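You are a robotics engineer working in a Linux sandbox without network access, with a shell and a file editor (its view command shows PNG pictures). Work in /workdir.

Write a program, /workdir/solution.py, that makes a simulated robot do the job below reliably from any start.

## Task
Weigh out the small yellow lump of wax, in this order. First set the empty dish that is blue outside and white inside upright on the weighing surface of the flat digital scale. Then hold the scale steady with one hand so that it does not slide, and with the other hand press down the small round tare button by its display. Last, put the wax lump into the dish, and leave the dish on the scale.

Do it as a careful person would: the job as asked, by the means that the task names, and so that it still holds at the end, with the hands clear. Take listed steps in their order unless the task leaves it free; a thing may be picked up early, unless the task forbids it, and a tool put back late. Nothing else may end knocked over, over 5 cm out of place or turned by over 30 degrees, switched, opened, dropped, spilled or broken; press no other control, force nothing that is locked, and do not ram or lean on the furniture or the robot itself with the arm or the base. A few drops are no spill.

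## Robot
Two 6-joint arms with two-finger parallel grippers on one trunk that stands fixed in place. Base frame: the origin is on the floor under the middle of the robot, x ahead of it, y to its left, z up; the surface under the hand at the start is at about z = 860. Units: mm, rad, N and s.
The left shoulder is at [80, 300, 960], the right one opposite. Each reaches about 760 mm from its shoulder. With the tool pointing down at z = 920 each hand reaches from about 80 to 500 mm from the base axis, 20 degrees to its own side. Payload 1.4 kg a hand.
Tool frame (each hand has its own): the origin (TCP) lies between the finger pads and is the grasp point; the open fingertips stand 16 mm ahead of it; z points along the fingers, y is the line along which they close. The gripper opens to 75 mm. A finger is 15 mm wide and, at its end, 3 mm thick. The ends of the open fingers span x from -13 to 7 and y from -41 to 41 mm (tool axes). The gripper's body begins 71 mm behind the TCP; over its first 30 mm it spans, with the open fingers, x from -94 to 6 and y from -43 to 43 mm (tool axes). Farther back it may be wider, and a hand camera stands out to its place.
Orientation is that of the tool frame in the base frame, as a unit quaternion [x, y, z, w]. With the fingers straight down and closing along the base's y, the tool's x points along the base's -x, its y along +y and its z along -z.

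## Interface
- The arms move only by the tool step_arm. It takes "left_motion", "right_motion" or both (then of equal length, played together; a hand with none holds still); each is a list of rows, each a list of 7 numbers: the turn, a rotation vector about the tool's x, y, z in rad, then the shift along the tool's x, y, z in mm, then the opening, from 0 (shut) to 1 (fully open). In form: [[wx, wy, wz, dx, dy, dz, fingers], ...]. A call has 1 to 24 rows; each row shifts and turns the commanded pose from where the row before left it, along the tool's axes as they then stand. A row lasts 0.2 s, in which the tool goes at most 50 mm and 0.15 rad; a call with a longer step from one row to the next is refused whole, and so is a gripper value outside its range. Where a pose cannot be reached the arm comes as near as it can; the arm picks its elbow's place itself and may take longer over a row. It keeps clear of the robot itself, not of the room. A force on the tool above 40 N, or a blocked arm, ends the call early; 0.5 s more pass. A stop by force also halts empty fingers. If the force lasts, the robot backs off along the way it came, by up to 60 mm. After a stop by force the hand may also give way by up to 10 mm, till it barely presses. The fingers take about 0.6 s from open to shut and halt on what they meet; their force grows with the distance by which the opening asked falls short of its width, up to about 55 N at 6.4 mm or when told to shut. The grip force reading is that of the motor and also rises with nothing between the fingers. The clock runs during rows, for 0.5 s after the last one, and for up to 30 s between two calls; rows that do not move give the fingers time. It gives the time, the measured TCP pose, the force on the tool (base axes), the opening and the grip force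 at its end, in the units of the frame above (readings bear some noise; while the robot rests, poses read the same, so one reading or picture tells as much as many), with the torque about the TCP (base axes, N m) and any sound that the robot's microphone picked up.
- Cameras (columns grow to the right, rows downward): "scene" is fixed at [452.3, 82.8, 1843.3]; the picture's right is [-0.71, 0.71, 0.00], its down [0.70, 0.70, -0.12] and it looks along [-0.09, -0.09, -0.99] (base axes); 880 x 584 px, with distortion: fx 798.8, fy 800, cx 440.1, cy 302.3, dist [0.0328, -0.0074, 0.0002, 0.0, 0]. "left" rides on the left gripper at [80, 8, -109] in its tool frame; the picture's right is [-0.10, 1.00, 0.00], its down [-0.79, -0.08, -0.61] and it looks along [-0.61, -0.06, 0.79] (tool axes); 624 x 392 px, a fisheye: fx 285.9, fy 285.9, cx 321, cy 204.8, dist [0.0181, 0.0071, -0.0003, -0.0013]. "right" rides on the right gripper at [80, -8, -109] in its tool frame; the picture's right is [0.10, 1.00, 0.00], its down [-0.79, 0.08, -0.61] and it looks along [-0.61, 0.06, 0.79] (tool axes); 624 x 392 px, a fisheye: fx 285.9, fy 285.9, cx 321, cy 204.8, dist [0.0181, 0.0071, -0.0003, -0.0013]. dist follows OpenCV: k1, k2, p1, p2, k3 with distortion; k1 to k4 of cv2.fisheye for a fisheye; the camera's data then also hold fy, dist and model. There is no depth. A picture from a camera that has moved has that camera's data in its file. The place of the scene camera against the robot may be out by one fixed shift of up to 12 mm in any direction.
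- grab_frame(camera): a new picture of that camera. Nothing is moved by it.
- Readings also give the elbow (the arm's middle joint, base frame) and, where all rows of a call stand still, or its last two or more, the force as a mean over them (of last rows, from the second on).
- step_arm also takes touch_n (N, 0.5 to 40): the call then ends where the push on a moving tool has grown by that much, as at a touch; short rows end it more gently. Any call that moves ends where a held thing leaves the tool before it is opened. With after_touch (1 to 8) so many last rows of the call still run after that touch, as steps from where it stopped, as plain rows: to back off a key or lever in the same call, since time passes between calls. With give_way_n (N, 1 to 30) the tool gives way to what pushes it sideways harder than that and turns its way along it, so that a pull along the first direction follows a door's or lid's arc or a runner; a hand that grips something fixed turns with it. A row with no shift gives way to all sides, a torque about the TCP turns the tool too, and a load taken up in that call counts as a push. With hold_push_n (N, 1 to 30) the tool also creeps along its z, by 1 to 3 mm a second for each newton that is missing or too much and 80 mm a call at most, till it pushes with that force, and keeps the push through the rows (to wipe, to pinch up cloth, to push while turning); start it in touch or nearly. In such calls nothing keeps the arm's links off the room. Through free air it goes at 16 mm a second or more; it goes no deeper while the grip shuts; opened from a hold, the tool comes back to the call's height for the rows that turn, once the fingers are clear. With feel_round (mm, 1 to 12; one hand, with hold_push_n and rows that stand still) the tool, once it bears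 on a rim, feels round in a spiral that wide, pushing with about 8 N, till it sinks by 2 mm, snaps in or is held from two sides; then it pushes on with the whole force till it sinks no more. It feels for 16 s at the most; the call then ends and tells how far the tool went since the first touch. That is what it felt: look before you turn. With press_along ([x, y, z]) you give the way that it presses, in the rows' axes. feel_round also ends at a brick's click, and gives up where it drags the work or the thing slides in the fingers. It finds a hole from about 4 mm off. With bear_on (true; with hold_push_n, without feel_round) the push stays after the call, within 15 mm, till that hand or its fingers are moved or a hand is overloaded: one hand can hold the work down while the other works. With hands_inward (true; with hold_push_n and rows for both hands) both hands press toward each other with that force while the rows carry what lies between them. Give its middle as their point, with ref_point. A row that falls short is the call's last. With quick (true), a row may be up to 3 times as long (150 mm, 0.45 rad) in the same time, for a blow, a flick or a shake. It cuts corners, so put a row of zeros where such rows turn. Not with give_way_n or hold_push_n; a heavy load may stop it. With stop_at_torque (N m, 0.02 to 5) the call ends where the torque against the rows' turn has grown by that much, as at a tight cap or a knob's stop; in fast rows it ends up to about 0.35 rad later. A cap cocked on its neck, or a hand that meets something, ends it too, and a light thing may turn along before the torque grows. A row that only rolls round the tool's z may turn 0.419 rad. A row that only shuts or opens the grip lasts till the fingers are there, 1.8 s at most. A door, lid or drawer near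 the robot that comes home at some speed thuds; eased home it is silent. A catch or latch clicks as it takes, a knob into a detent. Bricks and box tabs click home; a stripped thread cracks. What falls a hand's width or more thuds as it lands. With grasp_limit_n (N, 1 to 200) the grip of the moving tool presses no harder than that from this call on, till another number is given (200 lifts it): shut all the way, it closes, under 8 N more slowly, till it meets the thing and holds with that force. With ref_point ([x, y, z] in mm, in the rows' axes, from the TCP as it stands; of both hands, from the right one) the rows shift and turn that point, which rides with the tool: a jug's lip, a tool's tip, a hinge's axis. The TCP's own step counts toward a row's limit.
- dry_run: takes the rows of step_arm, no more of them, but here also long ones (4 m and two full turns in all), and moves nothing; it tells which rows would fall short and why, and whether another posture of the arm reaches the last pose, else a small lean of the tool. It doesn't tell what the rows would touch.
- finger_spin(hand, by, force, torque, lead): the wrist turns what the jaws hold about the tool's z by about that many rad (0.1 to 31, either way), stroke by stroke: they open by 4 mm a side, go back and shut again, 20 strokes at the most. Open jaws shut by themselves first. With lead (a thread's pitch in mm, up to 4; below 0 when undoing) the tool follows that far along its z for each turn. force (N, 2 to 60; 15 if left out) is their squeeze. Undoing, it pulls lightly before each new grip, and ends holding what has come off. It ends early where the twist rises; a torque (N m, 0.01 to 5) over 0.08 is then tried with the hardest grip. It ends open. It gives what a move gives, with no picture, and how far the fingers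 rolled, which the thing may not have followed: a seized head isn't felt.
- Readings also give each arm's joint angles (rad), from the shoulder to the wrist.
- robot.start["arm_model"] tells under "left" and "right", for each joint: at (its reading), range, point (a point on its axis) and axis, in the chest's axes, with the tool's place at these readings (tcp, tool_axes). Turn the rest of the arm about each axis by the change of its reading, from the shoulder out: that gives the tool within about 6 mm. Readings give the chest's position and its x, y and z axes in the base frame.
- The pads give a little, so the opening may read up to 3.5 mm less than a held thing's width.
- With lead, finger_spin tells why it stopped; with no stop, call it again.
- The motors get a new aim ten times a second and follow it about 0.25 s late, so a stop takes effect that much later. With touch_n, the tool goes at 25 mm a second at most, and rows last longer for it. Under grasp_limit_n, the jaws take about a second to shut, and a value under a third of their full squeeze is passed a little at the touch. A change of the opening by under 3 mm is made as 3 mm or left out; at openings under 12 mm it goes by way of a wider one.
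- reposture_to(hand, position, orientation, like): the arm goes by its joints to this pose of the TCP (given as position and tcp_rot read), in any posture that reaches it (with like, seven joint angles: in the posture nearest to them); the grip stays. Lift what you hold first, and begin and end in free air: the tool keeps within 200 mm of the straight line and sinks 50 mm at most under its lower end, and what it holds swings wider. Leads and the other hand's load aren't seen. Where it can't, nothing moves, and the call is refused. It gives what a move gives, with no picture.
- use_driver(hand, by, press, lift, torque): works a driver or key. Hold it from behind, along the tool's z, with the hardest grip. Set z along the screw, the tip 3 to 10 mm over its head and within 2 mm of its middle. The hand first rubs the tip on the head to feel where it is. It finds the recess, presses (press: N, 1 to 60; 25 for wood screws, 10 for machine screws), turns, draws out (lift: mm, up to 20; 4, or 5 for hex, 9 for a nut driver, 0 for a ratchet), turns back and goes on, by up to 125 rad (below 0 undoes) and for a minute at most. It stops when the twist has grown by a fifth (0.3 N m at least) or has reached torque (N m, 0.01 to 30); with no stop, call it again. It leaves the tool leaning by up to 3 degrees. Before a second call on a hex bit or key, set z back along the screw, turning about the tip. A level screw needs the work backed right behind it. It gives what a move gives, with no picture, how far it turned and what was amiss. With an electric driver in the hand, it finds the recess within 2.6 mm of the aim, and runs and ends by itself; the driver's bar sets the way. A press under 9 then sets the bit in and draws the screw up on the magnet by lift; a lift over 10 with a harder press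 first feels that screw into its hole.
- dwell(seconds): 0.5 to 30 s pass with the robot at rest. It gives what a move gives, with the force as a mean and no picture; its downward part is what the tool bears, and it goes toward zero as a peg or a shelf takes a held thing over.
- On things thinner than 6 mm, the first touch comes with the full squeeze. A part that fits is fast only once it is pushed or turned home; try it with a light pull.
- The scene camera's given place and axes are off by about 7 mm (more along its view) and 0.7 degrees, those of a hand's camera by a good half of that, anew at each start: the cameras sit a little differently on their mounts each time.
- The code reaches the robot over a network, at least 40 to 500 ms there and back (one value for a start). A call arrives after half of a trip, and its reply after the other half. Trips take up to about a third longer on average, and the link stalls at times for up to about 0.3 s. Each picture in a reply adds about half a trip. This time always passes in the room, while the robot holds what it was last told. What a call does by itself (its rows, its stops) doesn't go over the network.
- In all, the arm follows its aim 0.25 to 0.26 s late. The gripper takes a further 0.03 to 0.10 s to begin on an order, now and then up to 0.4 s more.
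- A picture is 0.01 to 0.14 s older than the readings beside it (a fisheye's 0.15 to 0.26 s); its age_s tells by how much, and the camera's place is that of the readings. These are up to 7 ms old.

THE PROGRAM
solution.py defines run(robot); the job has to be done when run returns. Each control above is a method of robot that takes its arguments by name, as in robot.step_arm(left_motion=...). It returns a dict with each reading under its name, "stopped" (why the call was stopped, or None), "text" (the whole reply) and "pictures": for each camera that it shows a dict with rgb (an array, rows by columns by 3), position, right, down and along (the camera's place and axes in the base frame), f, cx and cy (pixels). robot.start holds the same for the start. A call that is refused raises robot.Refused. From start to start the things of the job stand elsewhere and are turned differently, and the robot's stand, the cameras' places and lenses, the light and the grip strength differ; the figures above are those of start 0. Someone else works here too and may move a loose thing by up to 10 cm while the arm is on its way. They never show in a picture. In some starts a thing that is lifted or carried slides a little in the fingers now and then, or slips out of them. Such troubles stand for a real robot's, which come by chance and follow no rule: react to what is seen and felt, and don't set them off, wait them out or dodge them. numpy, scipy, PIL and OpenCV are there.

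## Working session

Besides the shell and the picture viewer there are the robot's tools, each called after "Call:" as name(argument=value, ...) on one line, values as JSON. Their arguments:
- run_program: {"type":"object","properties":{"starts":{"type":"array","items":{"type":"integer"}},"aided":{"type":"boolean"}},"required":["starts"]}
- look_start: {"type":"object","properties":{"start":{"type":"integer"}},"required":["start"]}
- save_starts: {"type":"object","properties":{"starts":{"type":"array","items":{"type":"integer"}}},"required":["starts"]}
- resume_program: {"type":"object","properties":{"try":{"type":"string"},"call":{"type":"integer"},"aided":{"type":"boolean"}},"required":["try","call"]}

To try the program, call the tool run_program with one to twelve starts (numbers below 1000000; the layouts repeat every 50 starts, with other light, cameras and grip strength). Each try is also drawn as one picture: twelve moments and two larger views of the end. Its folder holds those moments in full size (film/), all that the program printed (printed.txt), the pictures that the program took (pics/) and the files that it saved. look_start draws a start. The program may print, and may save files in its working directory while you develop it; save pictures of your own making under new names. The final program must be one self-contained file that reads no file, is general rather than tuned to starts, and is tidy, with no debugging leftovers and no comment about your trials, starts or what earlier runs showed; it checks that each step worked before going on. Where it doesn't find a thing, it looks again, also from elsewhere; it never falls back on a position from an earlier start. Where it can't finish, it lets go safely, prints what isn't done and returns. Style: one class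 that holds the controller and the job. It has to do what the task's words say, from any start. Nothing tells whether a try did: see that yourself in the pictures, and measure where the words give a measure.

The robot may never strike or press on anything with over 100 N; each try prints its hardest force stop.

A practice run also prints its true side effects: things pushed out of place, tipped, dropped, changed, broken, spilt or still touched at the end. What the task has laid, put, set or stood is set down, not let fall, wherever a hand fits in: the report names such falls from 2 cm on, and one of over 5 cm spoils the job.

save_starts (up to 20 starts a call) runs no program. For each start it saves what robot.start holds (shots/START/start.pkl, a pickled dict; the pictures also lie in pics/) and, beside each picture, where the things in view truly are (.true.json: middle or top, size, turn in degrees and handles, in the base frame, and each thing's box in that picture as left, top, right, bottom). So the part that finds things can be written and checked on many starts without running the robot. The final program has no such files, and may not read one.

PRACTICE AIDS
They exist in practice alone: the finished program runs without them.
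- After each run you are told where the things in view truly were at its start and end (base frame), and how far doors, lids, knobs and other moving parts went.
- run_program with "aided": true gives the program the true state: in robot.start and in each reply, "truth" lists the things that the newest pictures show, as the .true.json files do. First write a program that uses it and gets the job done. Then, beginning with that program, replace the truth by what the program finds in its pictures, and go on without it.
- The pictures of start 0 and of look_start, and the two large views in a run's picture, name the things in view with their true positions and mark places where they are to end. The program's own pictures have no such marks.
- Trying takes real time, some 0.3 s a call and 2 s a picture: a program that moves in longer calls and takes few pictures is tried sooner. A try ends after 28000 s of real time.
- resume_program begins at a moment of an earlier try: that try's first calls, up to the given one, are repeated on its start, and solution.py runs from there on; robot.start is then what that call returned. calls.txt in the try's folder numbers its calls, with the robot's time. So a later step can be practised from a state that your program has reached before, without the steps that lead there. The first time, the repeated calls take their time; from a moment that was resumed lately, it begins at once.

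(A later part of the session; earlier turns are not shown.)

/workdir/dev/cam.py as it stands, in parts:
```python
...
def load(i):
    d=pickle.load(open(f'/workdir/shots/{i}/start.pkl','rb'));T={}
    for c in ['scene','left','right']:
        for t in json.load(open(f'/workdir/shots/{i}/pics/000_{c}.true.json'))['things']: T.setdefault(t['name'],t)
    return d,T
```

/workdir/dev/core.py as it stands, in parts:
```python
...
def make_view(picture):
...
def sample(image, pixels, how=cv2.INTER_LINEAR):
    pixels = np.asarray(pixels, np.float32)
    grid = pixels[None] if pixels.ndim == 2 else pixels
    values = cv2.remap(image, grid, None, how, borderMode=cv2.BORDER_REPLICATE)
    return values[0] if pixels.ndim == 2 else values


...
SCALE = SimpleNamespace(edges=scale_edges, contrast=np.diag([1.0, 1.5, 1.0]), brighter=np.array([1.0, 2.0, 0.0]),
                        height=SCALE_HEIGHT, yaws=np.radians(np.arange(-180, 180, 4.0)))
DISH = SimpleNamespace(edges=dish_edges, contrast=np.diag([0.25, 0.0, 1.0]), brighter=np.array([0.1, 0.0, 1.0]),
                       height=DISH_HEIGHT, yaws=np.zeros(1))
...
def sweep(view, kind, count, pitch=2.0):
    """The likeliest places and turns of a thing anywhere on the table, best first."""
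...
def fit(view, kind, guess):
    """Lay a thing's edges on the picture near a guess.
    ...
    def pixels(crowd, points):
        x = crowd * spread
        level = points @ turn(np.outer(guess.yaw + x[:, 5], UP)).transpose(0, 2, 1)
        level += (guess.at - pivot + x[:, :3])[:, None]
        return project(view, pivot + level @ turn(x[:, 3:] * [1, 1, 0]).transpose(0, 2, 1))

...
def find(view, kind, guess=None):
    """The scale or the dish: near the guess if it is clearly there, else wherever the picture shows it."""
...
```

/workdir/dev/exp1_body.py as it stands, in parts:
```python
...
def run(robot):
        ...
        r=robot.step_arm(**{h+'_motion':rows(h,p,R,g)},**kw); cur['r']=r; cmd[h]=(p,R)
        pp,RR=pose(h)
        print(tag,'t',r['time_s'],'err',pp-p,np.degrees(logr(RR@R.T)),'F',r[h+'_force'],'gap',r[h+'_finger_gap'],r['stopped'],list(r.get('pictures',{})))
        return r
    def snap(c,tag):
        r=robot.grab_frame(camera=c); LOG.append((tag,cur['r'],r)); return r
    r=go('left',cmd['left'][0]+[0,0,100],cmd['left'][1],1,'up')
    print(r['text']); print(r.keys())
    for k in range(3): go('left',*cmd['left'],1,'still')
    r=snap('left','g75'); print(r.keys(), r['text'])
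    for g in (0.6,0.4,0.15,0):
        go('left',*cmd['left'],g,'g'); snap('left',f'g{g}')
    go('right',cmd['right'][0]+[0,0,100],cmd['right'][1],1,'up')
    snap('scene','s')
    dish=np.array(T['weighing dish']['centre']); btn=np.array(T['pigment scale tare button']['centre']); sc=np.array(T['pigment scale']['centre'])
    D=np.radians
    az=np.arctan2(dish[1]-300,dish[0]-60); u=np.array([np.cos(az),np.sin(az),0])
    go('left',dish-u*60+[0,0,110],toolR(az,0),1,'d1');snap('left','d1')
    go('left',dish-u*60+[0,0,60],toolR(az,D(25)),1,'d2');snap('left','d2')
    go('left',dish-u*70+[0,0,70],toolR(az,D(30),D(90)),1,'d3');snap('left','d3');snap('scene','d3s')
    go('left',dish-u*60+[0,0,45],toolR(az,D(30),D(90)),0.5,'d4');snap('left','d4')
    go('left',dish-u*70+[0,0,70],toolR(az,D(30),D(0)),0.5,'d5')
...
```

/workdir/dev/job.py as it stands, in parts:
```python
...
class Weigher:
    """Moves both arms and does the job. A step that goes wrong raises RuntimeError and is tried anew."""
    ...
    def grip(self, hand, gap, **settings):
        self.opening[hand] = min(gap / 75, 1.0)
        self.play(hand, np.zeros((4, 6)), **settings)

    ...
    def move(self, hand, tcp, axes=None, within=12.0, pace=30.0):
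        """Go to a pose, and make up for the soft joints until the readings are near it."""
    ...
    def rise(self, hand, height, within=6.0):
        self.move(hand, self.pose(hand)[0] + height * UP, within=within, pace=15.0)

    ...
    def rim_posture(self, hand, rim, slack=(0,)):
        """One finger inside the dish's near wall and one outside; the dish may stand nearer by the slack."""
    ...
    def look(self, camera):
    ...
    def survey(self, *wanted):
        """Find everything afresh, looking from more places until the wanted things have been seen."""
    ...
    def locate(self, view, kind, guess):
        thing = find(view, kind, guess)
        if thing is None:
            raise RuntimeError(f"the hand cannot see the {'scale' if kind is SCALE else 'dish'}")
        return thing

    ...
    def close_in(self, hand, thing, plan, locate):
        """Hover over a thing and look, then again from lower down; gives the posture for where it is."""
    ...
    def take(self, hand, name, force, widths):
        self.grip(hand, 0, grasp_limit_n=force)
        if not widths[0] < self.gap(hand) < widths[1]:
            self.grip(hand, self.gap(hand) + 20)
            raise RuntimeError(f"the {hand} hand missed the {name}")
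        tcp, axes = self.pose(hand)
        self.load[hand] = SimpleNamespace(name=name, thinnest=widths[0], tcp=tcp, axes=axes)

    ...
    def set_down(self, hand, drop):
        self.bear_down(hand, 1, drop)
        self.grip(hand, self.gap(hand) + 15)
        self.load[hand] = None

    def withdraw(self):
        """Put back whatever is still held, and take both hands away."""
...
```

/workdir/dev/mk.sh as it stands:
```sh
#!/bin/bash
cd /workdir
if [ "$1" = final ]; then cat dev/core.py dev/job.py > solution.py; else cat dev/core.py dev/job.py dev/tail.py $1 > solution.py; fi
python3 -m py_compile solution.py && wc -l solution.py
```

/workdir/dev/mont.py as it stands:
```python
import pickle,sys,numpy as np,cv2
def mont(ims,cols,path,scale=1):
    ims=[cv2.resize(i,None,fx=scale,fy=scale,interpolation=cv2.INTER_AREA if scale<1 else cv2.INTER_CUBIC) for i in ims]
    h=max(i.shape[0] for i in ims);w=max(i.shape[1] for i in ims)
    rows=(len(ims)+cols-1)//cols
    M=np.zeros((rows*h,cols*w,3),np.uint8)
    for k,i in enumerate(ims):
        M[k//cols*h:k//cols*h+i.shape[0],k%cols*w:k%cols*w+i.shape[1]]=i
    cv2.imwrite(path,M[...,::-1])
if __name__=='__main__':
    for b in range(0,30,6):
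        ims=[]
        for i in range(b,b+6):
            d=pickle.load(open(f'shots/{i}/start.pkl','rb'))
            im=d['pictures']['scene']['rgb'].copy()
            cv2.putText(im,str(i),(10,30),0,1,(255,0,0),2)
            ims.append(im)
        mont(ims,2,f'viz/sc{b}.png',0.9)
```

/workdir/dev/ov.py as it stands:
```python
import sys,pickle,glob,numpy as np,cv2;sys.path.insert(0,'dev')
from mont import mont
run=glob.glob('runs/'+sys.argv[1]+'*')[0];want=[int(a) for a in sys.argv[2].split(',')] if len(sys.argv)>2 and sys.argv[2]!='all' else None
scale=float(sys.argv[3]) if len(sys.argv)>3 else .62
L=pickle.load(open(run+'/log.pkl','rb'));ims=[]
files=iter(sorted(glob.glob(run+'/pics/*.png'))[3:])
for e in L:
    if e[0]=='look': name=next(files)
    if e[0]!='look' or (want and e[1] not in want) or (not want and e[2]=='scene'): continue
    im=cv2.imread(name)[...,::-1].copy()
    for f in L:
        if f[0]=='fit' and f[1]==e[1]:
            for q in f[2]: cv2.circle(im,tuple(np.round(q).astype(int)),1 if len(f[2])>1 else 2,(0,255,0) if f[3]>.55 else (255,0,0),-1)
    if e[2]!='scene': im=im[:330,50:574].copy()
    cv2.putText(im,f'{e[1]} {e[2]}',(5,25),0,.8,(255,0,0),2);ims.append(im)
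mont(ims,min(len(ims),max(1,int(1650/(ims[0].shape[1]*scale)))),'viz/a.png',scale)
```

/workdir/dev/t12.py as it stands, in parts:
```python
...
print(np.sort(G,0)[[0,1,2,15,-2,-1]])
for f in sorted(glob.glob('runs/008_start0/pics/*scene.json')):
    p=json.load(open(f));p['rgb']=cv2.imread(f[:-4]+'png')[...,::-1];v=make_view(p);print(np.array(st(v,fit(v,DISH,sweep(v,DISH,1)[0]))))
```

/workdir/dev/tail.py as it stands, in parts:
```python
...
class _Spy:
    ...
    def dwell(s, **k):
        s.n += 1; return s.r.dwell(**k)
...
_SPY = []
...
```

Call:
run_program(starts=[24,5,20,7], aided=true)

```text
start 24: the program ran to its end; ended at 192 s after 78 calls; force stops 0; side effects: none; picture: runs/014_start24/film.png
truly, at the start (base frame, mm): weighing dish middle [489.0, 241.0, 875.0], turned 62.0 degrees; pigment scale pan top [493.0, -100.0, 878.0], turned -90.0 degrees; pigment scale middle [475.0, -100.0, 869.0], turned -90.0 degrees; pigment scale tare button middle [389.0, -155.0, 879.0], slid to -0.0 (shut 0.0, open 2.0); wax lump middle [587.0, -214.0, 865.0], turned 156.0 degrees; white tissue middle [697.0, -274.0, 861.0], its own corners [[668.0, -200.0, 861.0], [627.0, -312.0, 860.0], [725.0, -348.0, 860.0], [766.0, -236.0, 862.0]], 100% lying open; lilac tissue middle [699.0, -253.0, 860.0], its own corners [[677.0, -176.0, 860.0], [626.0, -284.0, 860.0], [721.0, -329.0, 860.0], [772.0, -221.0, 860.0]], 100% lying open; granite grinding slab middle [715.0, 385.0, 870.0], turned -87.0 degrees; pigment spoon middle [700.0, 225.0, 867.0], turned 5.0 degrees; pencil middle [721.0, -192.0, 863.0], turned 157.0 degrees; porcelain muller middle [635.0, 560.0, 911.0], turned -90.0 degrees; red pigment jar middle [732.0, -133.0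, 917.0], turned -90.0 degrees; red-stained jar lid middle [697.0, -37.0, 865.0], turned 90.0 degrees; birch painting panel middle [730.0, -520.0, 869.0], turned -94.0 degrees; navy jar lid middle [734.0, 81.0, 865.0], turned -90.0 degrees; ochre pigment jar middle [794.0, -178.0, 918.0], turned -90.0 degrees
truly, at the end (base frame, mm): weighing dish middle [494.0, -105.0, 893.0], turned 34.0 degrees; pigment scale pan top [493.0, -100.0, 878.0], turned -90.0 degrees; pigment scale middle [475.0, -100.0, 869.0], turned -90.0 degrees; pigment scale tare button middle [389.0, -155.0, 879.0], slid to -0.0 (shut 0.0, open 2.0); wax lump middle [496.0, -105.0, 891.0], turned 179.0 degrees; recipe card middle [430.0, -780.0, 860.0], its own corners [[388.0, -719.0, 860.0], [397.0, -846.0, 860.0], [472.0, -841.0, 860.0], [463.0, -714.0, 860.0]], 100% lying open; batch stamp middle [580.0, -720.0, 899.0], turned -90.0 degrees; birch painting panel middle [730.0, -520.0, 869.0], turned -94.0 degrees; granite grinding slab middle [715.0, 385.0, 870.0], turned -87.0 degrees
truly, parts that move: pigment scale tare button slides from 0 (shut) to 2 (open) mm: -0 at the start, -0 to 2 on the way, -0 at the end; right hot plate heat dial turns from 210 (shut) to 0 (open) degrees: 210 at the start, 210 to 210 on the way, 210 at the end
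The wax is weighed out.

start 5: the program ran to its end; ended at 364 s after 130 calls; force stops 0; side effects: none; picture: runs/014_start5/film.png
truly, at the start (base frame, mm): weighing dish middle [483.0, 162.0, 875.0], turned 133.0 degrees; pigment scale pan top [524.0, -119.0, 878.0], turned -76.0 degrees; pigment scale middle [507.0, -123.0, 869.0], turned -76.0 degrees; pigment scale tare button middle [437.0, -197.0, 879.0], slid to -0.0 (shut 0.0, open 2.0); wax lump middle [436.0, -369.0, 865.0], turned -91.0 degrees; white tissue middle [747.0, -274.0, 861.0], its own corners [[718.0, -200.0, 861.0], [677.0, -312.0, 860.0], [775.0, -348.0, 860.0], [816.0, -236.0, 862.0]], 100% lying open; lilac tissue middle [749.0, -253.0, 860.0], its own corners [[727.0, -176.0, 860.0], [676.0, -284.0, 860.0], [771.0, -329.0, 860.0], [822.0, -221.0, 860.0]], 100% lying open; granite grinding slab middle [765.0, 385.0, 870.0], turned -87.0 degrees; pigment spoon middle [750.0, 225.0, 867.0], turned 5.0 degrees; porcelain muller middle [685.0, 560.0, 911.0], turned -90.0 degrees; pencil middle [771.0, -192.0, 863.0], turned 157.0 degrees; red pigment jar middle [782.0, -133.0, 917.0], turned -90.0 degrees; mortar middle [536.0, 710.0, 905.0], turned -60.0 degrees; red-stained jar lid middle [747.0, -37.0, 865.0], turned 90.0 degrees; birch painting panel middle [780.0, -520.0, 869.0], turned -94.0 degrees; navy jar lid middle [784.0, 81.0, 865.0], turned -90.0 degrees
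truly, at the end (base frame, mm): weighing dish middle [540.0, -94.0, 893.0], turned 113.0 degrees; pigment scale pan top [525.0, -119.0, 878.0], turned -76.0 degrees; pigment scale middle [507.0, -123.0, 869.0], turned -76.0 degrees; pigment scale tare button middle [437.0, -198.0, 879.0], slid to -0.0 (shut 0.0, open 2.0); wax lump middle [542.0, -93.0, 891.0], turned -58.0 degrees; recipe card middle [480.0, -780.0, 860.0], its own corners [[438.0, -719.0, 860.0], [447.0, -846.0, 860.0], [522.0, -841.0, 860.0], [513.0, -714.0, 860.0]], 100% lying open; batch stamp middle [630.0, -720.0, 899.0], turned -90.0 degrees
truly, parts that move: pigment scale tare button slides from 0 (shut) to 2 (open) mm: -0 at the start, -0 to 2 on the way, -0 at the end
Trouble: a thing was moved as the hand came near.
Trouble: the right hand was stopped (stopped in row 8 (right hand): the held thing left the tool; the commanded pose is now the measured one).
Trouble: the scale or the dish was moved.
The wax is weighed out.

start 20: the program ran to its end; ended at 187 s after 83 calls; force stops 0; side effects: none; picture: runs/014_start20/film.png
truly, at the start (base frame, mm): weighing dish middle [722.0, 70.0, 875.0], turned -65.0 degrees; pigment scale pan top [607.0, -110.0, 878.0], turned -92.0 degrees; pigment scale middle [589.0, -109.0, 869.0], turned -92.0 degrees; pigment scale tare button middle [501.0, -161.0, 879.0], slid to -0.0 (shut 0.0, open 2.0); wax lump middle [505.0, -377.0, 865.0], turned 42.0 degrees; white tissue middle [797.0, -274.0, 861.0], its own corners [[768.0, -200.0, 861.0], [727.0, -312.0, 860.0], [825.0, -348.0, 860.0], [866.0, -236.0, 862.0]], 100% lying open; lilac tissue middle [799.0, -253.0, 860.0], its own corners [[777.0, -176.0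, 860.0], [726.0, -284.0, 860.0], [821.0, -329.0, 860.0], [872.0, -221.0, 860.0]], 100% lying open; porcelain muller middle [735.0, 560.0, 911.0], turned -90.0 degrees; granite grinding slab middle [815.0, 385.0, 870.0], turned -87.0 degrees; pigment spoon middle [800.0, 225.0, 867.0], turned 5.0 degrees; pencil middle [821.0, -192.0, 863.0], turned 157.0 degrees; mortar middle [586.0, 710.0, 905.0], turned -60.0 degrees
truly, at the end (base frame, mm): weighing dish middle [610.0, -115.0, 893.0], turned -78.0 degrees; pigment scale pan top [607.0, -110.0, 878.0], turned -92.0 degrees; pigment scale middle [589.0, -109.0, 869.0], turned -92.0 degrees; pigment scale tare button middle [501.0, -161.0, 879.0], slid to -0.0 (shut 0.0, open 2.0); wax lump middle [618.0, -113.0, 891.0], turned 7.0 degrees; mortar middle [586.0, 710.0, 905.0], turned -60.0 degrees; recipe card middle [530.0, -780.0, 860.0], its own corners [[488.0, -719.0, 860.0], [497.0, -846.0, 860.0], [572.0, -841.0, 860.0], [563.0, -714.0, 860.0]], 100% lying open; porcelain muller middle [735.0, 560.0, 911.0], turned -90.0 degrees; batch stamp middle [680.0, -720.0, 899.0], turned -90.0 degrees
truly, parts that move: pigment scale tare button slides from 0 (shut) to 2 (open) mm: -0 at the start, -0 to 2 on the way, -0 at the end
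The wax is weighed out.

start 7: the program ran to its end; ended at 245 s after 101 calls; force stops 0; side effects: none; picture: runs/014_start7/film.png
truly, at the start (base frame, mm): weighing dish middle [485.0, 156.0, 875.0], turned -168.0 degrees; pigment scale pan top [583.0, -17.0, 878.0], turned -81.0 degrees; pigment scale middle [565.0, -20.0, 869.0], turned -81.0 degrees; pigment scale tare button middle [488.0, -87.0, 879.0], slid to -0.0 (shut 0.0, open 2.0); wax lump middle [481.0, -244.0, 865.0], turned -105.0 degrees; recipe card middle [530.0, -680.0, 860.0], its own corners [[488.0, -619.0, 860.0], [497.0, -746.0, 860.0], [572.0, -741.0, 860.0], [563.0, -614.0, 860.0]], 100% lying open; white tissue middle [797.0, -174.0, 861.0], its own corners [[768.0, -100.0, 861.0], [727.0, -212.0, 860.0], [825.0, -248.0, 860.0], [866.0, -136.0, 862.0]], 100% lying open; pigment spoon middle [800.0, 325.0, 867.0], turned 5.0 degrees; batch stamp middle [680.0, -620.0, 899.0], turned -90.0 degrees; lilac tissue middle [799.0, -153.0, 860.0], its own corners [[777.0, -76.0, 860.0], [726.0, -184.0, 860.0], [821.0, -229.0, 860.0], [872.0, -121.0, 860.0]], 100% lying open
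truly, at the end (base frame, mm): weighing dish middle [592.0, -15.0, 893.0], turned -172.0 degrees; pigment scale pan top [583.0, -17.0, 878.0], turned -81.0 degrees; pigment scale middle [565.0, -20.0, 869.0], turned -81.0 degrees; pigment scale tare button middle [488.0, -87.0, 879.0], slid to -0.0 (shut 0.0, open 2.0); wax lump middle [595.0, -11.0, 891.0], turned -82.0 degrees; recipe card middle [530.0, -680.0, 860.0], its own corners [[488.0, -619.0, 860.0], [497.0, -746.0, 860.0], [572.0, -741.0, 860.0], [563.0, -614.0, 860.0]], 100% lying open; ink pad middle [580.0, -850.0, 868.0], turned -90.0 degrees
truly, parts that move: pigment scale tare button slides from 0 (shut) to 2 (open) mm: -0 at the start, -0 to 2 on the way, -0 at the end
Trouble: a thing was moved as the hand came near.
The wax is weighed out.
```

```bash
cd /workdir; cat > dev/track.py <<'E'
import sys,re,glob,ast
for pre in sys.argv[1:]:
  for run in sorted(glob.glob('runs/'+pre+'*')):
    print(run);last={};out=[]
    for l in open(run+'/trace.txt'):
        if re.match(r'(place_|tare|set_down)',l): out.append('\n  '+l.split()[0] if l[0]!='s' else 'set')
        m=re.match(r'\s+#(\d+) look (\w+) (\[.*\])',l)
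        if m:
            for k,c,t in ast.literal_eval(m[3]):
                if k=='button': continue
                if k in last and max(abs(a-b) for a,b in zip(c,last[k]))>2: out.append('#%s %s%s%s'%(m[1],k.split()[-1],tuple(int(a) for a in c),' t%d'%t if t else ''))
                if k not in last or max(abs(a-b) for a,b in zip(c,last[k]))>2: last[k]=c
        m=re.match(r'\s+#(\d+) .*stopped in(.{45})',l)
        if m: out.append('#%s STOP%s'%(m[1],m[2][20:]))
        m=re.match(r"\s+#(\d+) .*grasp_limit_n.* g ([\d.]+)",l)
        if m and float(m[2])>0: out.append('#%s gap%s'%(m[1],m[2]))
    print(' '.join(out)[1:])
E
python3 dev/track.py 014
```

```text
runs/014_start20
  place_dish #15 gap10.1 #22 dish(604, -108, 914) t13 set #28 dish(609, -113, 893) 
  tare 
  place_wax #63 gap15.4 #71 lump(581, -195, 935) t36 #74 lump(609, -115, 929) t35 set #83 lump(618, -113, 891)
runs/014_start24
  place_dish #15 gap11.1 #22 dish(490, -98, 912) t5 set #28 dish(494, -105, 893) 
  tare #37 gap0.3 
  place_wax #63 gap16.9 #69 lump(549, -169, 929) t16 #72 lump(495, -108, 930) t16 set #78 lump(496, -105, 891)
runs/014_start5
  place_dish #11 dish(462, 105, 875) 
  place_dish #31 gap11.6 #36 STOP the held thing left the  #40 dish(540, -93, 893) 
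  tare 
  tare 
  place_wax #94 gap17.1 #102 lump(501, -176, 931) t24 #105 lump(542, -92, 927) t26 set #112 lump(542, -93, 891)
runs/014_start7
  place_dish #11 dish(502, 107, 875) 
  place_dish #25 gap10.4 #31 dish(589, -14, 914) t1 set #37 dish(593, -18, 893) 
  tare 
  place_wax #78 gap16.8 #86 lump(551, -96, 936) t37 #90 lump(599, -12, 922) t40 #93 lump(588, -17, 926) t38 set #101 dish(592, -15, 893) #101 lump(595, -11, 891)
```

View /workdir/runs/014_start5/film.png

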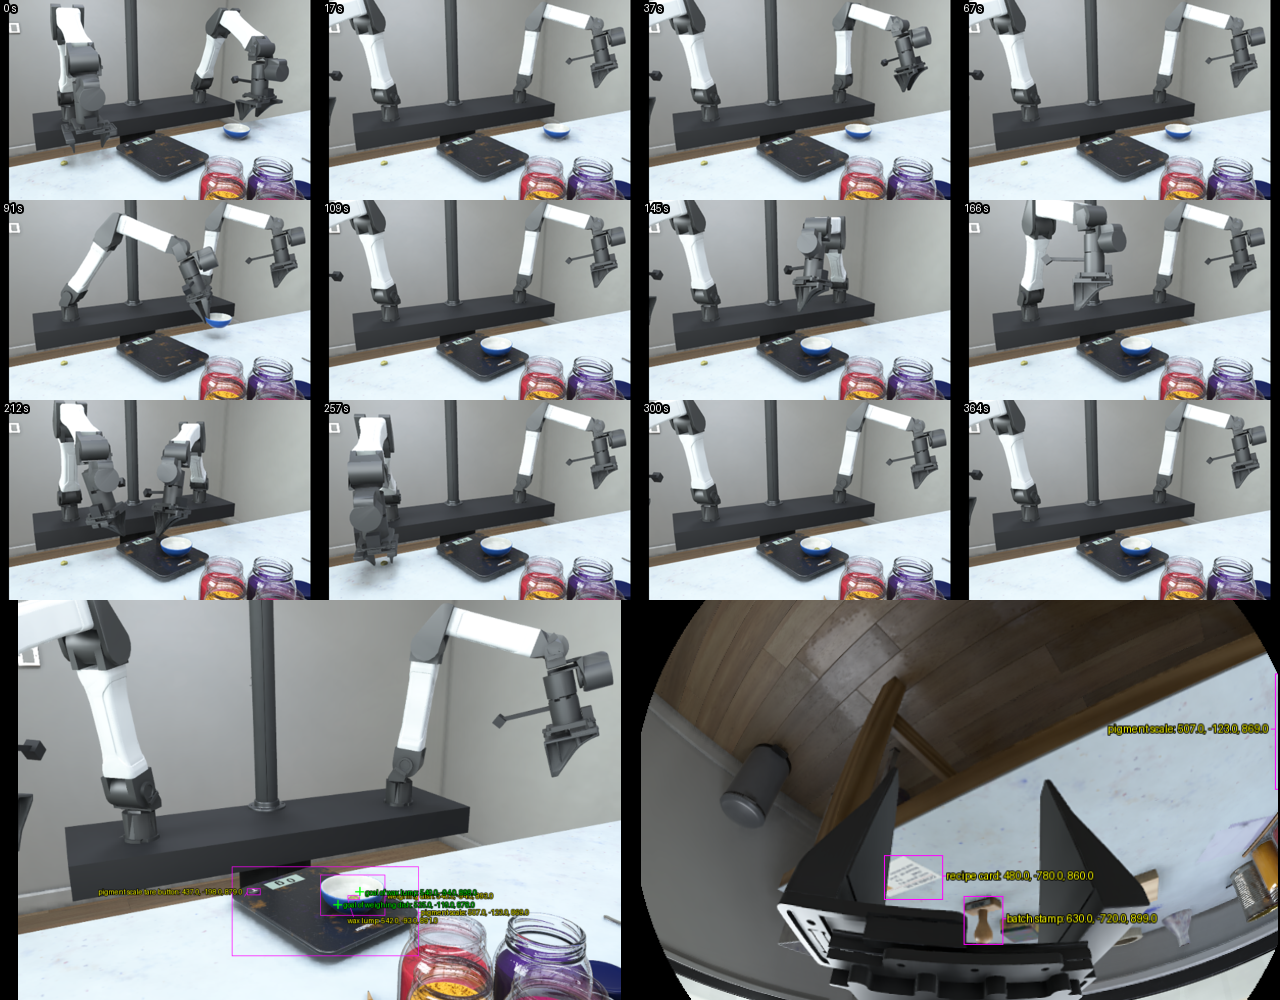

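```bash
cd /workdir; grep -v "move \|tip in\|posture\|#[0-9]* t" runs/014_start5/trace.txt | sed "s/\[('g dish.*//; s/yaw=0.00//" | awk '/share=0\.[0-4]/{next} {printf "%s%s", ($0 ~ /^[a-z]|look/ ? "\n" : " ;"), $0}' | sed 's/  */ /g; s/has_dish_colours -> /col /g; s/mark=[0-9.]* //g' | cut -c1-330
```

```text
 ; camera_shift -> [1.2 2.8 4.7] ; camera_shift -> [-1.4 -1.1 -1.8]
withdraw 
survey scale dish 
 #5 look scene ; fit SCALE -> <at=[ 489.9 -129.7 877.3] yaw=-1.32 share=0.91> ; fit SCALE -> <at=[711.5 -69.1 878.5] yaw=-1.32 share=0.50> ; text_width -> 29.00 ; fit DISH -> <at=[466.2 155.3 889.7] share=0.83> ; fit DISH -> <at=[689.7 75.3 887.3] share=0.69> ; col True ; col False ; find_wax -> <at=[ 454.7 -380. 880. ] >
place_dish 
 #9 look left ; fit DISH -> <at=[489.2 164.4 879.1] share=1.00> ; col True
 #11 look left ; fit DISH -> <at=[466.8 109. 877. ] share=1.00> ; col True
withdraw 
survey scale dish 
 #15 look scene ; fit SCALE -> <at=[ 489. -129.3 876.8] yaw=-1.32 share=0.92> ; fit SCALE -> <at=[712.4 -69.8 879.1] yaw=-1.32 share=0.52> ; text_width -> 29.00 ; fit DISH -> <at=[690.5 74.3 887.9] share=0.67> ; fit DISH -> <at=[447.6 95.8 891.7] share=0.55> ; col False ; find_wax -> <at=[ 454.7 -380. 880. ] >
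 #19 look right ; fit SCALE -> <at=[ 508.5 -119.4 879. ] yaw=-1.30 share=0.94> ; fit SCALE -> <at=[ 509.6 -116.1 882.6] yaw=1.84 share=0.81> ; text_width -> 28.00 ; fit DISH -> <at=[459.1 112.3 873.5] share=0.66> ; fit DISH -> <at=[803. 9.7 875.6] share=0.77> ; fit DISH -> <at=[774.6 1. 885.5] share=0.77> ; col True ; col False 
place_dish 
 #25 look right ; fit DISH -> <at=[459.5 110.8 887.8] share=1.00> ; col True
 #27 look right ; fit DISH -> <at=[459.5 111.7 892.9] share=1.00> ; col True
 #30 look right ; fit DISH -> <at=[460.3 111.3 894.4] share=0.98> ; col True
withdraw 
survey scale dish 
 #40 look scene ; fit SCALE -> <at=[ 489.5 -129.4 877. ] yaw=-1.32 share=0.82> ; fit SCALE -> <at=[712. -69.9 879. ] yaw=-1.32 share=0.51> ; text_width -> 41.00 ; fit DISH -> <at=[690.3 74.8 887.6] share=0.73> ; fit DISH -> <at=[494.4 -80.7 891.8] share=0.59> ; col False ; find_wax -> <at=[ 454.8 -380. 880. ] >
 #44 look right ; fit SCALE -> <at=[ 509.1 -118.7 880.6] yaw=-1.30 share=0.93> ; fit SCALE -> <at=[ 508.7 -118.9 880.5] yaw=-1.30 share=0.94> ; fit SCALE -> <at=[ 510. -116.1 883.5] yaw=1.84 share=0.78> ; text_width -> 40.00 ; fit DISH -> <at=[535.8 -90.8 911.1] share=0.95> ; fit DISH -> <at=[790.1 9.7 874.8] share=0.80> ; fit D
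tare 
 #50 look left ; fit SCALE -> <at=[ 506.3 -118.4 872.8] yaw=-1.38 share=0.87> ; fit DISH -> <at=[537.6 -87. 899. ] share=0.59> ; col False ; fit DISH -> <at=[558.2 -94.1 879.3] share=0.66> ; fit DISH -> <at=[ 600. -428.7 892.8] share=0.69> ; fit DISH -> <at=[ 880.2 -419.6 869.1] share=0.69> ; col False ; col True ; col True
withdraw 
survey scale dish 
 #53 look scene ; fit SCALE -> <at=[ 490.4 -129.7 877.6] yaw=-1.32 share=0.83> ; text_width -> 40.50 ; fit DISH -> <at=[689.6 75.5 887.1] share=0.70> ; fit DISH -> <at=[496.9 -82.5 893.4] share=0.58> ; col False ; find_wax -> <at=[ 454.8 -380. 880. ] >
 #57 look right ; fit SCALE -> <at=[ 508.8 -117.3 882.3] yaw=-1.29 share=0.91> ; fit SCALE -> <at=[ 508.6 -117.7 882.2] yaw=-1.30 share=0.91> ; fit SCALE -> <at=[ 509.4 -117.2 882. ] yaw=1.84 share=0.76> ; text_width -> 39.50 ; fit DISH -> <at=[535.3 -91.5 909.9] share=0.97> ; fit DISH -> <at=[802.3 9.8 876.6] share=0.84> ; fit 
tare 
 #63 look left ; fit SCALE -> <at=[ 506.3 -118.1 872.8] yaw=-1.37 share=0.88> ; fit DISH -> <at=[541.7 -87.1 896.4] share=0.62> ; col False ; fit DISH -> <at=[552.7 -91.9 885.9] share=0.66> ; fit DISH -> <at=[ 591.9 -414. 900.9] share=0.64> ; fit DISH -> <at=[ 641.1 -357.3 889. ] share=0.58> ; col False
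 #65 look left ; fit SCALE -> <at=[ 508.7 -115.8 873. ] yaw=-1.37 share=0.93>
bear_down left 6 12 {'bear_on': True}
 #70 look right ; fit SCALE -> <at=[ 505.4 -120.1 873.7] yaw=-1.30 share=0.87> ; fit DISH -> <at=[533.5 -91.8 907.5] share=0.95> ; col True
 #72 look right ; fit SCALE -> <at=[ 506.1 -121.6 875.1] yaw=-1.30 share=0.84> ; fit DISH -> <at=[535.3 -93. 906.4] share=1.00> ; col True
bear_down right 5 12 
withdraw 
survey scale dish display wax 
 #84 look scene ; fit SCALE -> <at=[ 489.7 -129.5 877.2] yaw=-1.32 share=0.85> ; fit SCALE -> <at=[712.6 -70. 879.2] yaw=-1.33 share=0.50> ; text_width -> 29.00 ; fit DISH -> <at=[690. 74.8 887.5] share=0.72> ; fit DISH -> <at=[495.6 -86.3 893.8] share=0.69> ; col False ; col True ; find_wax -> <at=[ 454.7 -380. 880. ] >
place_wax 
 #87 look right ; find_wax -> <at=[ 432.5 -371.2 865. ] >
 #89 look right ; find_wax -> <at=[ 434. -370.2 865. ] >
bear_down right 1 16 
 #93 look right ; find_wax -> <at=[ 435.9 -369.7 860.6] >
 #102 look right ; fit DISH -> <at=[539.9 -88.5 905.4] share=1.00> ; col True ; fit SCALE -> <at=[ 507.2 -120.4 878.1] yaw=-1.30 share=0.93>
 #105 look right ; fit DISH -> <at=[540. -90.6 909.8] share=0.91> ; col True ; fit SCALE -> <at=[ 509.4 -119.8 878.2] yaw=-1.31 share=0.70> ; fit SCALE -> <at=[ 509.4 -119.8 878.2] yaw=-1.31 share=0.70> ; fit SCALE -> <at=[724.3 308.9 875.3] yaw=-1.42 share=0.55>
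set_down right 13 
bear_down right 1 13 
withdraw 
survey scale dish display wax 
 #112 look scene ; fit SCALE -> <at=[ 489.9 -129.5 877.2] yaw=-1.32 share=0.85> ; fit SCALE -> <at=[713.1 -70.8 879.6] yaw=-1.33 share=0.52> ; text_width -> 29.00 ; fit DISH -> <at=[690.3 74.6 887.7] share=0.72> ; fit DISH -> <at=[497.8 -87.8 894.6] share=0.73> ; col False ; col True ; find_wax -> None
 #116 look right ; fit SCALE -> <at=[ 508.8 -118.2 881.2] yaw=-1.29 share=0.94> ; fit SCALE -> <at=[ 508.4 -119.3 880.5] yaw=-1.30 share=0.92> ; fit SCALE -> <at=[ 507.3 -120.8 874.8] yaw=1.85 share=0.78> ; text_width -> 28.00 ; fit DISH -> <at=[535.3 -92. 911.2] share=0.95> ; fit DISH -> <at=[783. -7.1 887.2] share=0.78> ; fit 
 #122 look left ; fit DISH -> <at=[ 787.2 -165.9 880.4] share=0.64> ; fit DISH -> <at=[447.6 -79.2 888.1] share=0.55> ; find_wax -> None
 #128 look right ; fit SCALE -> <at=[ 503.9 -118.3 881.3] yaw=-1.29 share=0.73> ; fit SCALE -> <at=[520.5 -81.8 874.3] yaw=-2.88 share=0.58> ; text_width -> None ; fit DISH -> <at=[539.3 -87.9 891. ] share=0.98> ; col True ; find_wax -> <at=[542.2 -88.1 880. ] >
```

```bash
cd /workdir; python3 dev/ov.py 014_start5 50,116,122,128 1.0; cp viz/a.png /tmp/a1.png; python3 dev/ov.py 014_start5 15,112 0.893;  python3 -c "
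import cv2,numpy as np
a,b=cv2.imread('/tmp/a1.png'),cv2.imread('viz/a.png');w=min(a.shape[1],b.shape[1])
cv2.imwrite('viz/a.png',np.vstack([a[:,:w],b[200:,:w]]))"
```

```text
(no output)
```

View /workdir/viz/a.png

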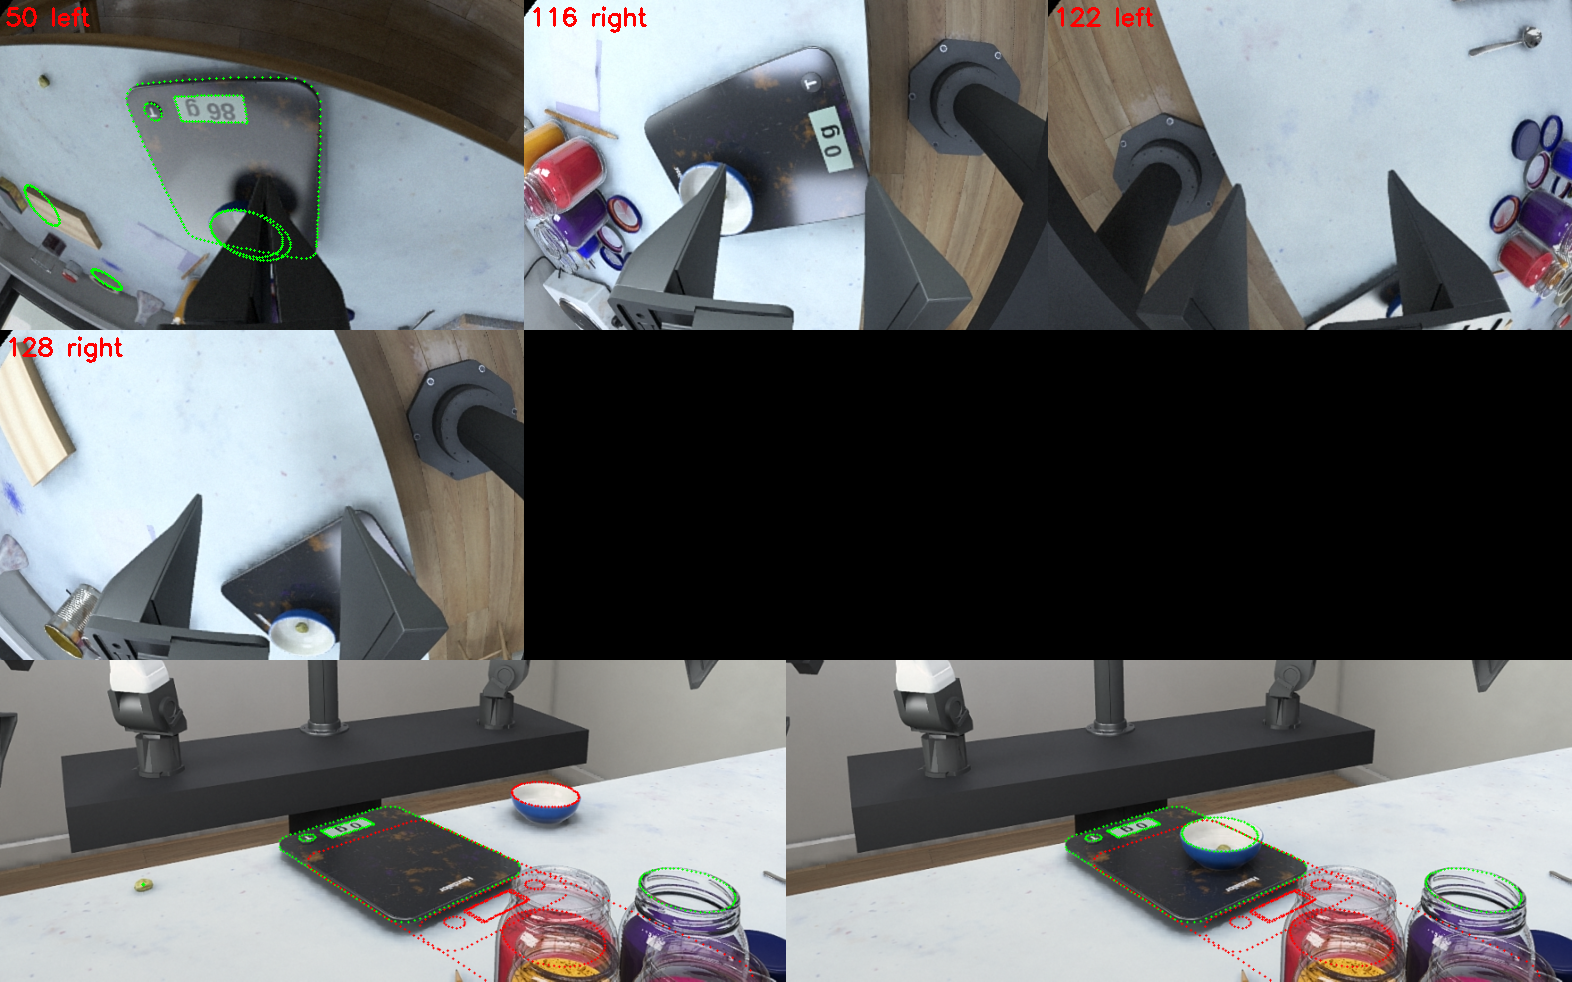

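```bash
cd /workdir; cat > dev/disp.py <<'E'
import sys,glob,json;sys.path.insert(0,'dev')
from core import *
rows=[]
for pre in sys.argv[1:]:
  for run in sorted(glob.glob('runs/'+pre+'*')):
    fs=sorted(glob.glob(run+'/pics/*scene.json'))[-3:];row=[]
    for f in fs:
        p=json.load(open(f));p['rgb']=cv2.imread(f[:-4]+'png')[...,::-1];v=make_view(p);s=fit(v,SCALE,sweep(v,SCALE,1)[0])
        x,y=np.meshgrid(np.arange(-90,90,1.),np.arange(115,-115,-1.))
        row.append(sample(v.rgb,s.pixels(np.stack([x,y,0*x],-1).reshape(-1,3)).reshape(*x.shape,2),cv2.INTER_CUBIC))
    im=np.hstack(row+[0*row[0]]*(3-len(row)));cv2.putText(im,run[5:],(2,14),0,.5,(255,0,0),1);rows.append(im)
while len(rows)%3: rows.append(0*rows[0])
cv2.imwrite('viz/a.png',np.vstack([np.hstack(rows[i:i+3]) for i in range(0,len(rows),3)])[...,::-1])
E
python3 dev/disp.py 009_start0 012_start8 012_start29 014_start2 014_start7
```

```text
(no output)
```

View /workdir/viz/a.png

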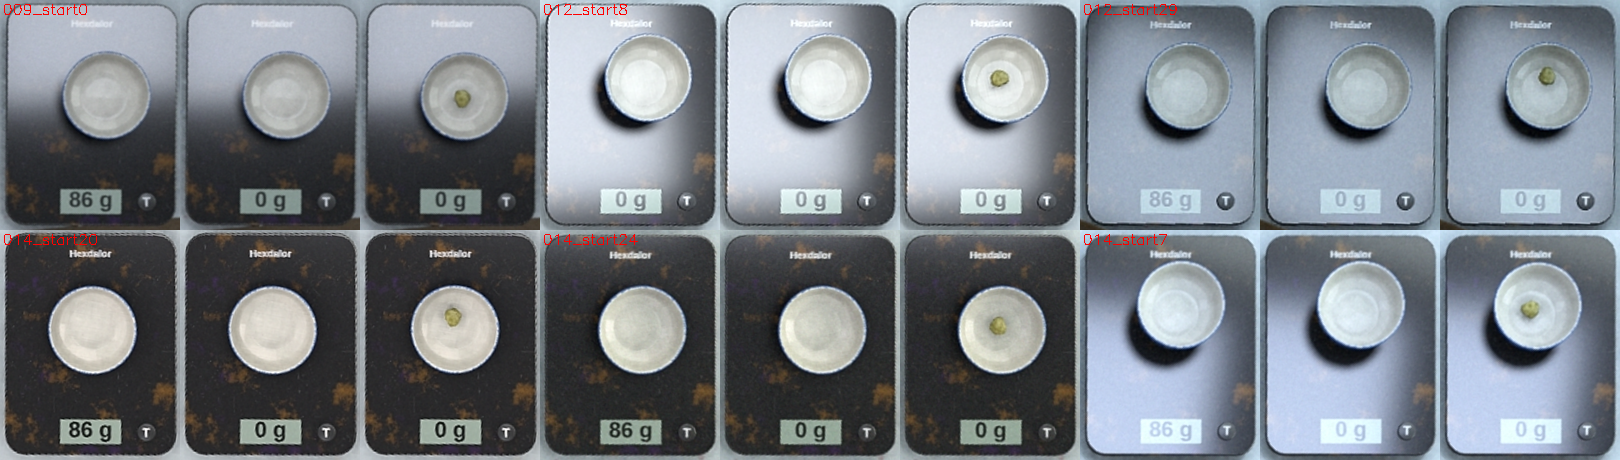

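```bash
cd /workdir; cat > dev/exp8.py <<'E'

def run(robot):
    _SPY.append(_Spy(robot)); W=Weigher(_SPY[0]); shots=[]
    def shot(cam):
        v=W.look(cam); s=find(v,SCALE,W.scale); x,y=np.meshgrid(np.arange(-90,90,.8),np.arange(115,-115,-.8))
        shots.append(sample(v.rgb,s.pixels(np.stack([x,y,0*x],-1).reshape(-1,3)).reshape(*x.shape,2),cv2.INTER_CUBIC))
        cv2.imwrite('shots.png',np.hstack(shots)[...,::-1])
    W.withdraw(); W.survey("scale","dish","wax")
    for f in (W.place_dish,W.place_wax,W.tare):
        f(); W.withdraw(); W.survey("scale","dish","wax"); shot('scene')
    hand='left';W.grip(hand,28)
    dish, posture = W.close_in(hand, W.dish, lambda dish: W.rim_posture(hand, dish.at), lambda view, dish: W.locate(view, DISH, dish))
    W.move(hand, posture.tcp - 22 * posture.axes[:, 2], posture.axes, within=3.0)
    W.move(hand, posture.tcp, posture.axes, within=7.0, pace=8.0); W.take(hand,'dish',20,(1,18)); W.rise(hand,25); robot.dwell(seconds=2); shot(hand)
    W.set_down(hand,25); W.withdraw(); shot('scene')
    _pickle.dump(_LOG, open('log.pkl', 'wb'))
E
dev/mk.sh dev/exp8.py
```

```text
1037 solution.py
```

Call:
run_program(starts=[22], aided=true)

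```text
start 22: the program crashed; ended at 37 s after 16 calls; force stops 0; side effects: none; picture: runs/015_start22/film.png
truly, at the start (base frame, mm): weighing dish middle [447.0, 190.0, 875.0], turned -105.0 degrees; pigment scale pan top [473.0, -116.0, 878.0], turned -52.0 degrees; pigment scale middle [459.0, -127.0, 869.0], turned -52.0 degrees; pigment scale tare button middle [425.0, -223.0, 879.0], slid to -0.0 (shut 0.0, open 2.0); wax lump middle [500.0, -407.0, 865.0], turned 118.0 degrees; white tissue middle [697.0, -274.0, 861.0], its own corners [[668.0, -200.0, 861.0], [627.0, -312.0, 860.0], [725.0, -348.0, 860.0], [766.0, -236.0, 862.0]], 100% lying open; lilac tissue middle [699.0, -253.0, 860.0], its own corners [[677.0, -176.0, 860.0], [626.0, -284.0, 860.0], [721.0, -329.0, 860.0], [772.0, -221.0, 860.0]], 100% lying open; granite grinding slab middle [715.0, 385.0, 870.0], turned -87.0 degrees; pigment spoon middle [700.0, 225.0, 867.0], turned 5.0 degrees; pencil middle [721.0, -192.0, 863.0], turned 157.0 degrees; porcelain muller middle [635.0, 560.0, 911.0], turned -90.0 degrees; red pigment jar middle [732.0, -133.0, 917.0], turned -90.0 degrees; birch painting panel middle [730.0, -520.0, 869.0], turned -94.0 degrees; red-stained jar lid middle [697.0, -37.0, 865.0], turned 90.0 degrees; navy jar lid middle [734.0, 81.0, 865.0], turned -90.0 degrees; ochre pigment jar middle [794.0, -178.0, 918.0], turned -90.0 degrees
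truly, at the end (base frame, mm): weighing dish middle [468.0, 190.0, 875.0], turned -106.0 degrees; pigment scale pan top [473.0, -116.0, 878.0], turned -52.0 degrees; pigment scale middle [459.0, -127.0, 869.0], turned -52.0 degrees; pigment scale tare button middle [425.0, -223.0, 879.0], slid to -0.0 (shut 0.0, open 2.0); wax lump middle [500.0, -407.0, 865.0], turned 118.0 degrees; recipe card middle [430.0, -780.0, 860.0], its own corners [[388.0, -719.0, 860.0], [397.0, -846.0, 860.0], [472.0, -841.0, 860.0], [463.0, -714.0, 860.0]], 100% lying open; pigment spoon middle [700.0, 225.0, 867.0], turned 5.0 degrees; batch stamp middle [580.0, -720.0, 899.0], turned -90.0 degrees; navy jar lid middle [734.0, 81.0, 865.0], turned -90.0 degrees; granite grinding slab middle [715.0, 385.0, 870.0], turned -87.0 degrees; red-stained jar lid middle [697.0, -37.0, 865.0], turned 90.0 degrees; violet-stained jar lid middle [771.0, 18.0, 865.0], turned 90.0 degrees; blue-stained jar lid middle [805.0, 74.0, 865.0], turned 90.0 degrees; birch painting panel middle [730.0, -520.0, 869.0], turned -94.0 degrees; violet pigment jar middle [770.0, -58.0, 917.0], turned -90.0 degrees
truly, parts that move: pigment scale tare button slides from 0 (shut) to 2 (open) mm: -0 at the start, -0 to -0 on the way, -0 at the end
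Traceback (most recent call last):
  File "solution.py", line 1031, in run
    f(); W.withdraw(); W.survey("scale","dish","wax"); shot('scene')
    ~^^
  File "solution.py", line 997, in g
    out = f(*a, **k)
  File "solution.py", line 832, in place_dish
    self.carry(hand, tcp, within=4.0)
    ~~~~~~~~~~^^^^^^^^^^^^^^^^^^^^^^^
  File "solution.py", line 793, in carry
    self.move(hand, place, frame, within if share == 1 else 8.0, pace=16.0)
    ~~~~~~~~~^^^^^^^^^^^^^^^^^^^^^^^^^^^^^^^^^^^^^^^^^^^^^^^^^^^^^^^^^^^^^^
  File "solution.py", line 997, in g
    out = f(*a, **k)
  File "solution.py", line 565, in move
    self.play(hand, self.rows_to(hand, tcp, axes, pace))
    ~~~~~~~~~^^^^^^^^^^^^^^^^^^^^^^^^^^^^^^^^^^^^^^^^^^^
  File "solution.py", line 522, in play
    raise RuntimeError(f"the {hand} hand was stopped ({self.reading['stopped']})")
RuntimeError: the left hand was stopped (stopped in row 6 (left hand): the held thing left the tool; the commanded pose is now the measured one)
```

View /workdir/runs/015_start22/shots.png

```text
The path /workdir/runs/015_start22/shots.png does not exist. Please provide a valid path.
```

```bash
cd /workdir; tail -12 runs/015_start22/trace.txt | cut -c1-170; grep -A12 "#31 " runs/014_start5/trace.txt | grep "#" | cut -c1-150
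python3 - <<'E'
s=open('dev/exp8.py').read()
s=s.replace("""        f(); W.withdraw(); W.survey("scale","dish","wax"); shot('scene')""","""        for k in range(3):
            try: f(); ok=True
            except RuntimeError as e: print(e); ok=False
            W.withdraw(); W.survey("scale","dish","wax")
            if ok: break
        shot('scene')""")
open('dev/exp8.py','w').write(s)
E
dev/mk.sh dev/exp8.py
```

```text
  has_dish_colours  -> True
    move left [399.9 207.6 912.4] R(slant 26 hd -16 x[ 0.3  1.  -0. ]) {'within': 3.0}
      #12 t28.9 l 3  [398.9 207.9 913.8] F [0.2 1.1 2. ] g 28.0 0.1  
    move left [409.1 204.9 892.6] R(slant 26 hd -16 x[ 0.3  1.  -0. ]) {'within': 7.0, 'pace': 8.0}
      #13 t30.9 l 7  [409.3 203.8 892.3] F [-0.3 -0.6  2.2] g 28.0 0.2  
      #14 look left [('g dish', [447.0, 190.0, 875.0], 0), ('x lump', [500.0, -407.0, 865.0], 0), (' scale', [459.0, -127.0, 869.0], 0), ('button', [425.0, -223.0, 879.0]
  fit DISH -> <at=[444.1 188.2 896.3] yaw=0.00 mark=0.78 share=1.00>
      tip in thing [-26.8  19.5 -17.4]
  has_dish_colours  -> True
      #15 t33.6 l 4 {'grasp_limit_n': 20} [409.5 204.  892. ] F [-1.2 -0.2  1.1] g 10.4 26.3  
    move left [409.5 204.  930. ] R(slant 26 hd -17 x[ 0.3  1.  -0. ]) 4.00 {'pace': 16.0}
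      #16 t36.5 l 6  [408.  203.9 929.1] F [1.7 0.  0.3] g 0.0 8.6 stopped in row 6 (left hand): the held thing left the tool; the commanded pose is now the measured one 
      #31 t87.3 r 4 {'grasp_limit_n': 20} [437.4  77.6 887.7] F [0.2 0.5 1.3] g 11.6 20.2  
      #32 t89.2 r 6  [435.1  75.2 915.4] F [ 0.7  0.6 -2.6] g 11.6 20.0  
      #33 t90.5 r 3  [436.   77.9 926.9] F [ 2.8  2.2 -1.9] g 11.6 20.6  
      #34 t93.0 r 8  [457.   14.5 926.9] F [ 3.5  4.4 -0.1] g 11.6 20.3  
      #35 t95.5 r 9  [477.4 -51.4 925. ] F [ 3.8  3.5 -0.6] g 11.6 20.4  
      #36 t98.0 r 8  [ 499.9 -112.9  929. ] F [-2.3 -1.3 -1.4] g 0.0 40.6 stopped in row 8 (right hand): the held thing left the tool; the commanded p
1042 solution.py
```

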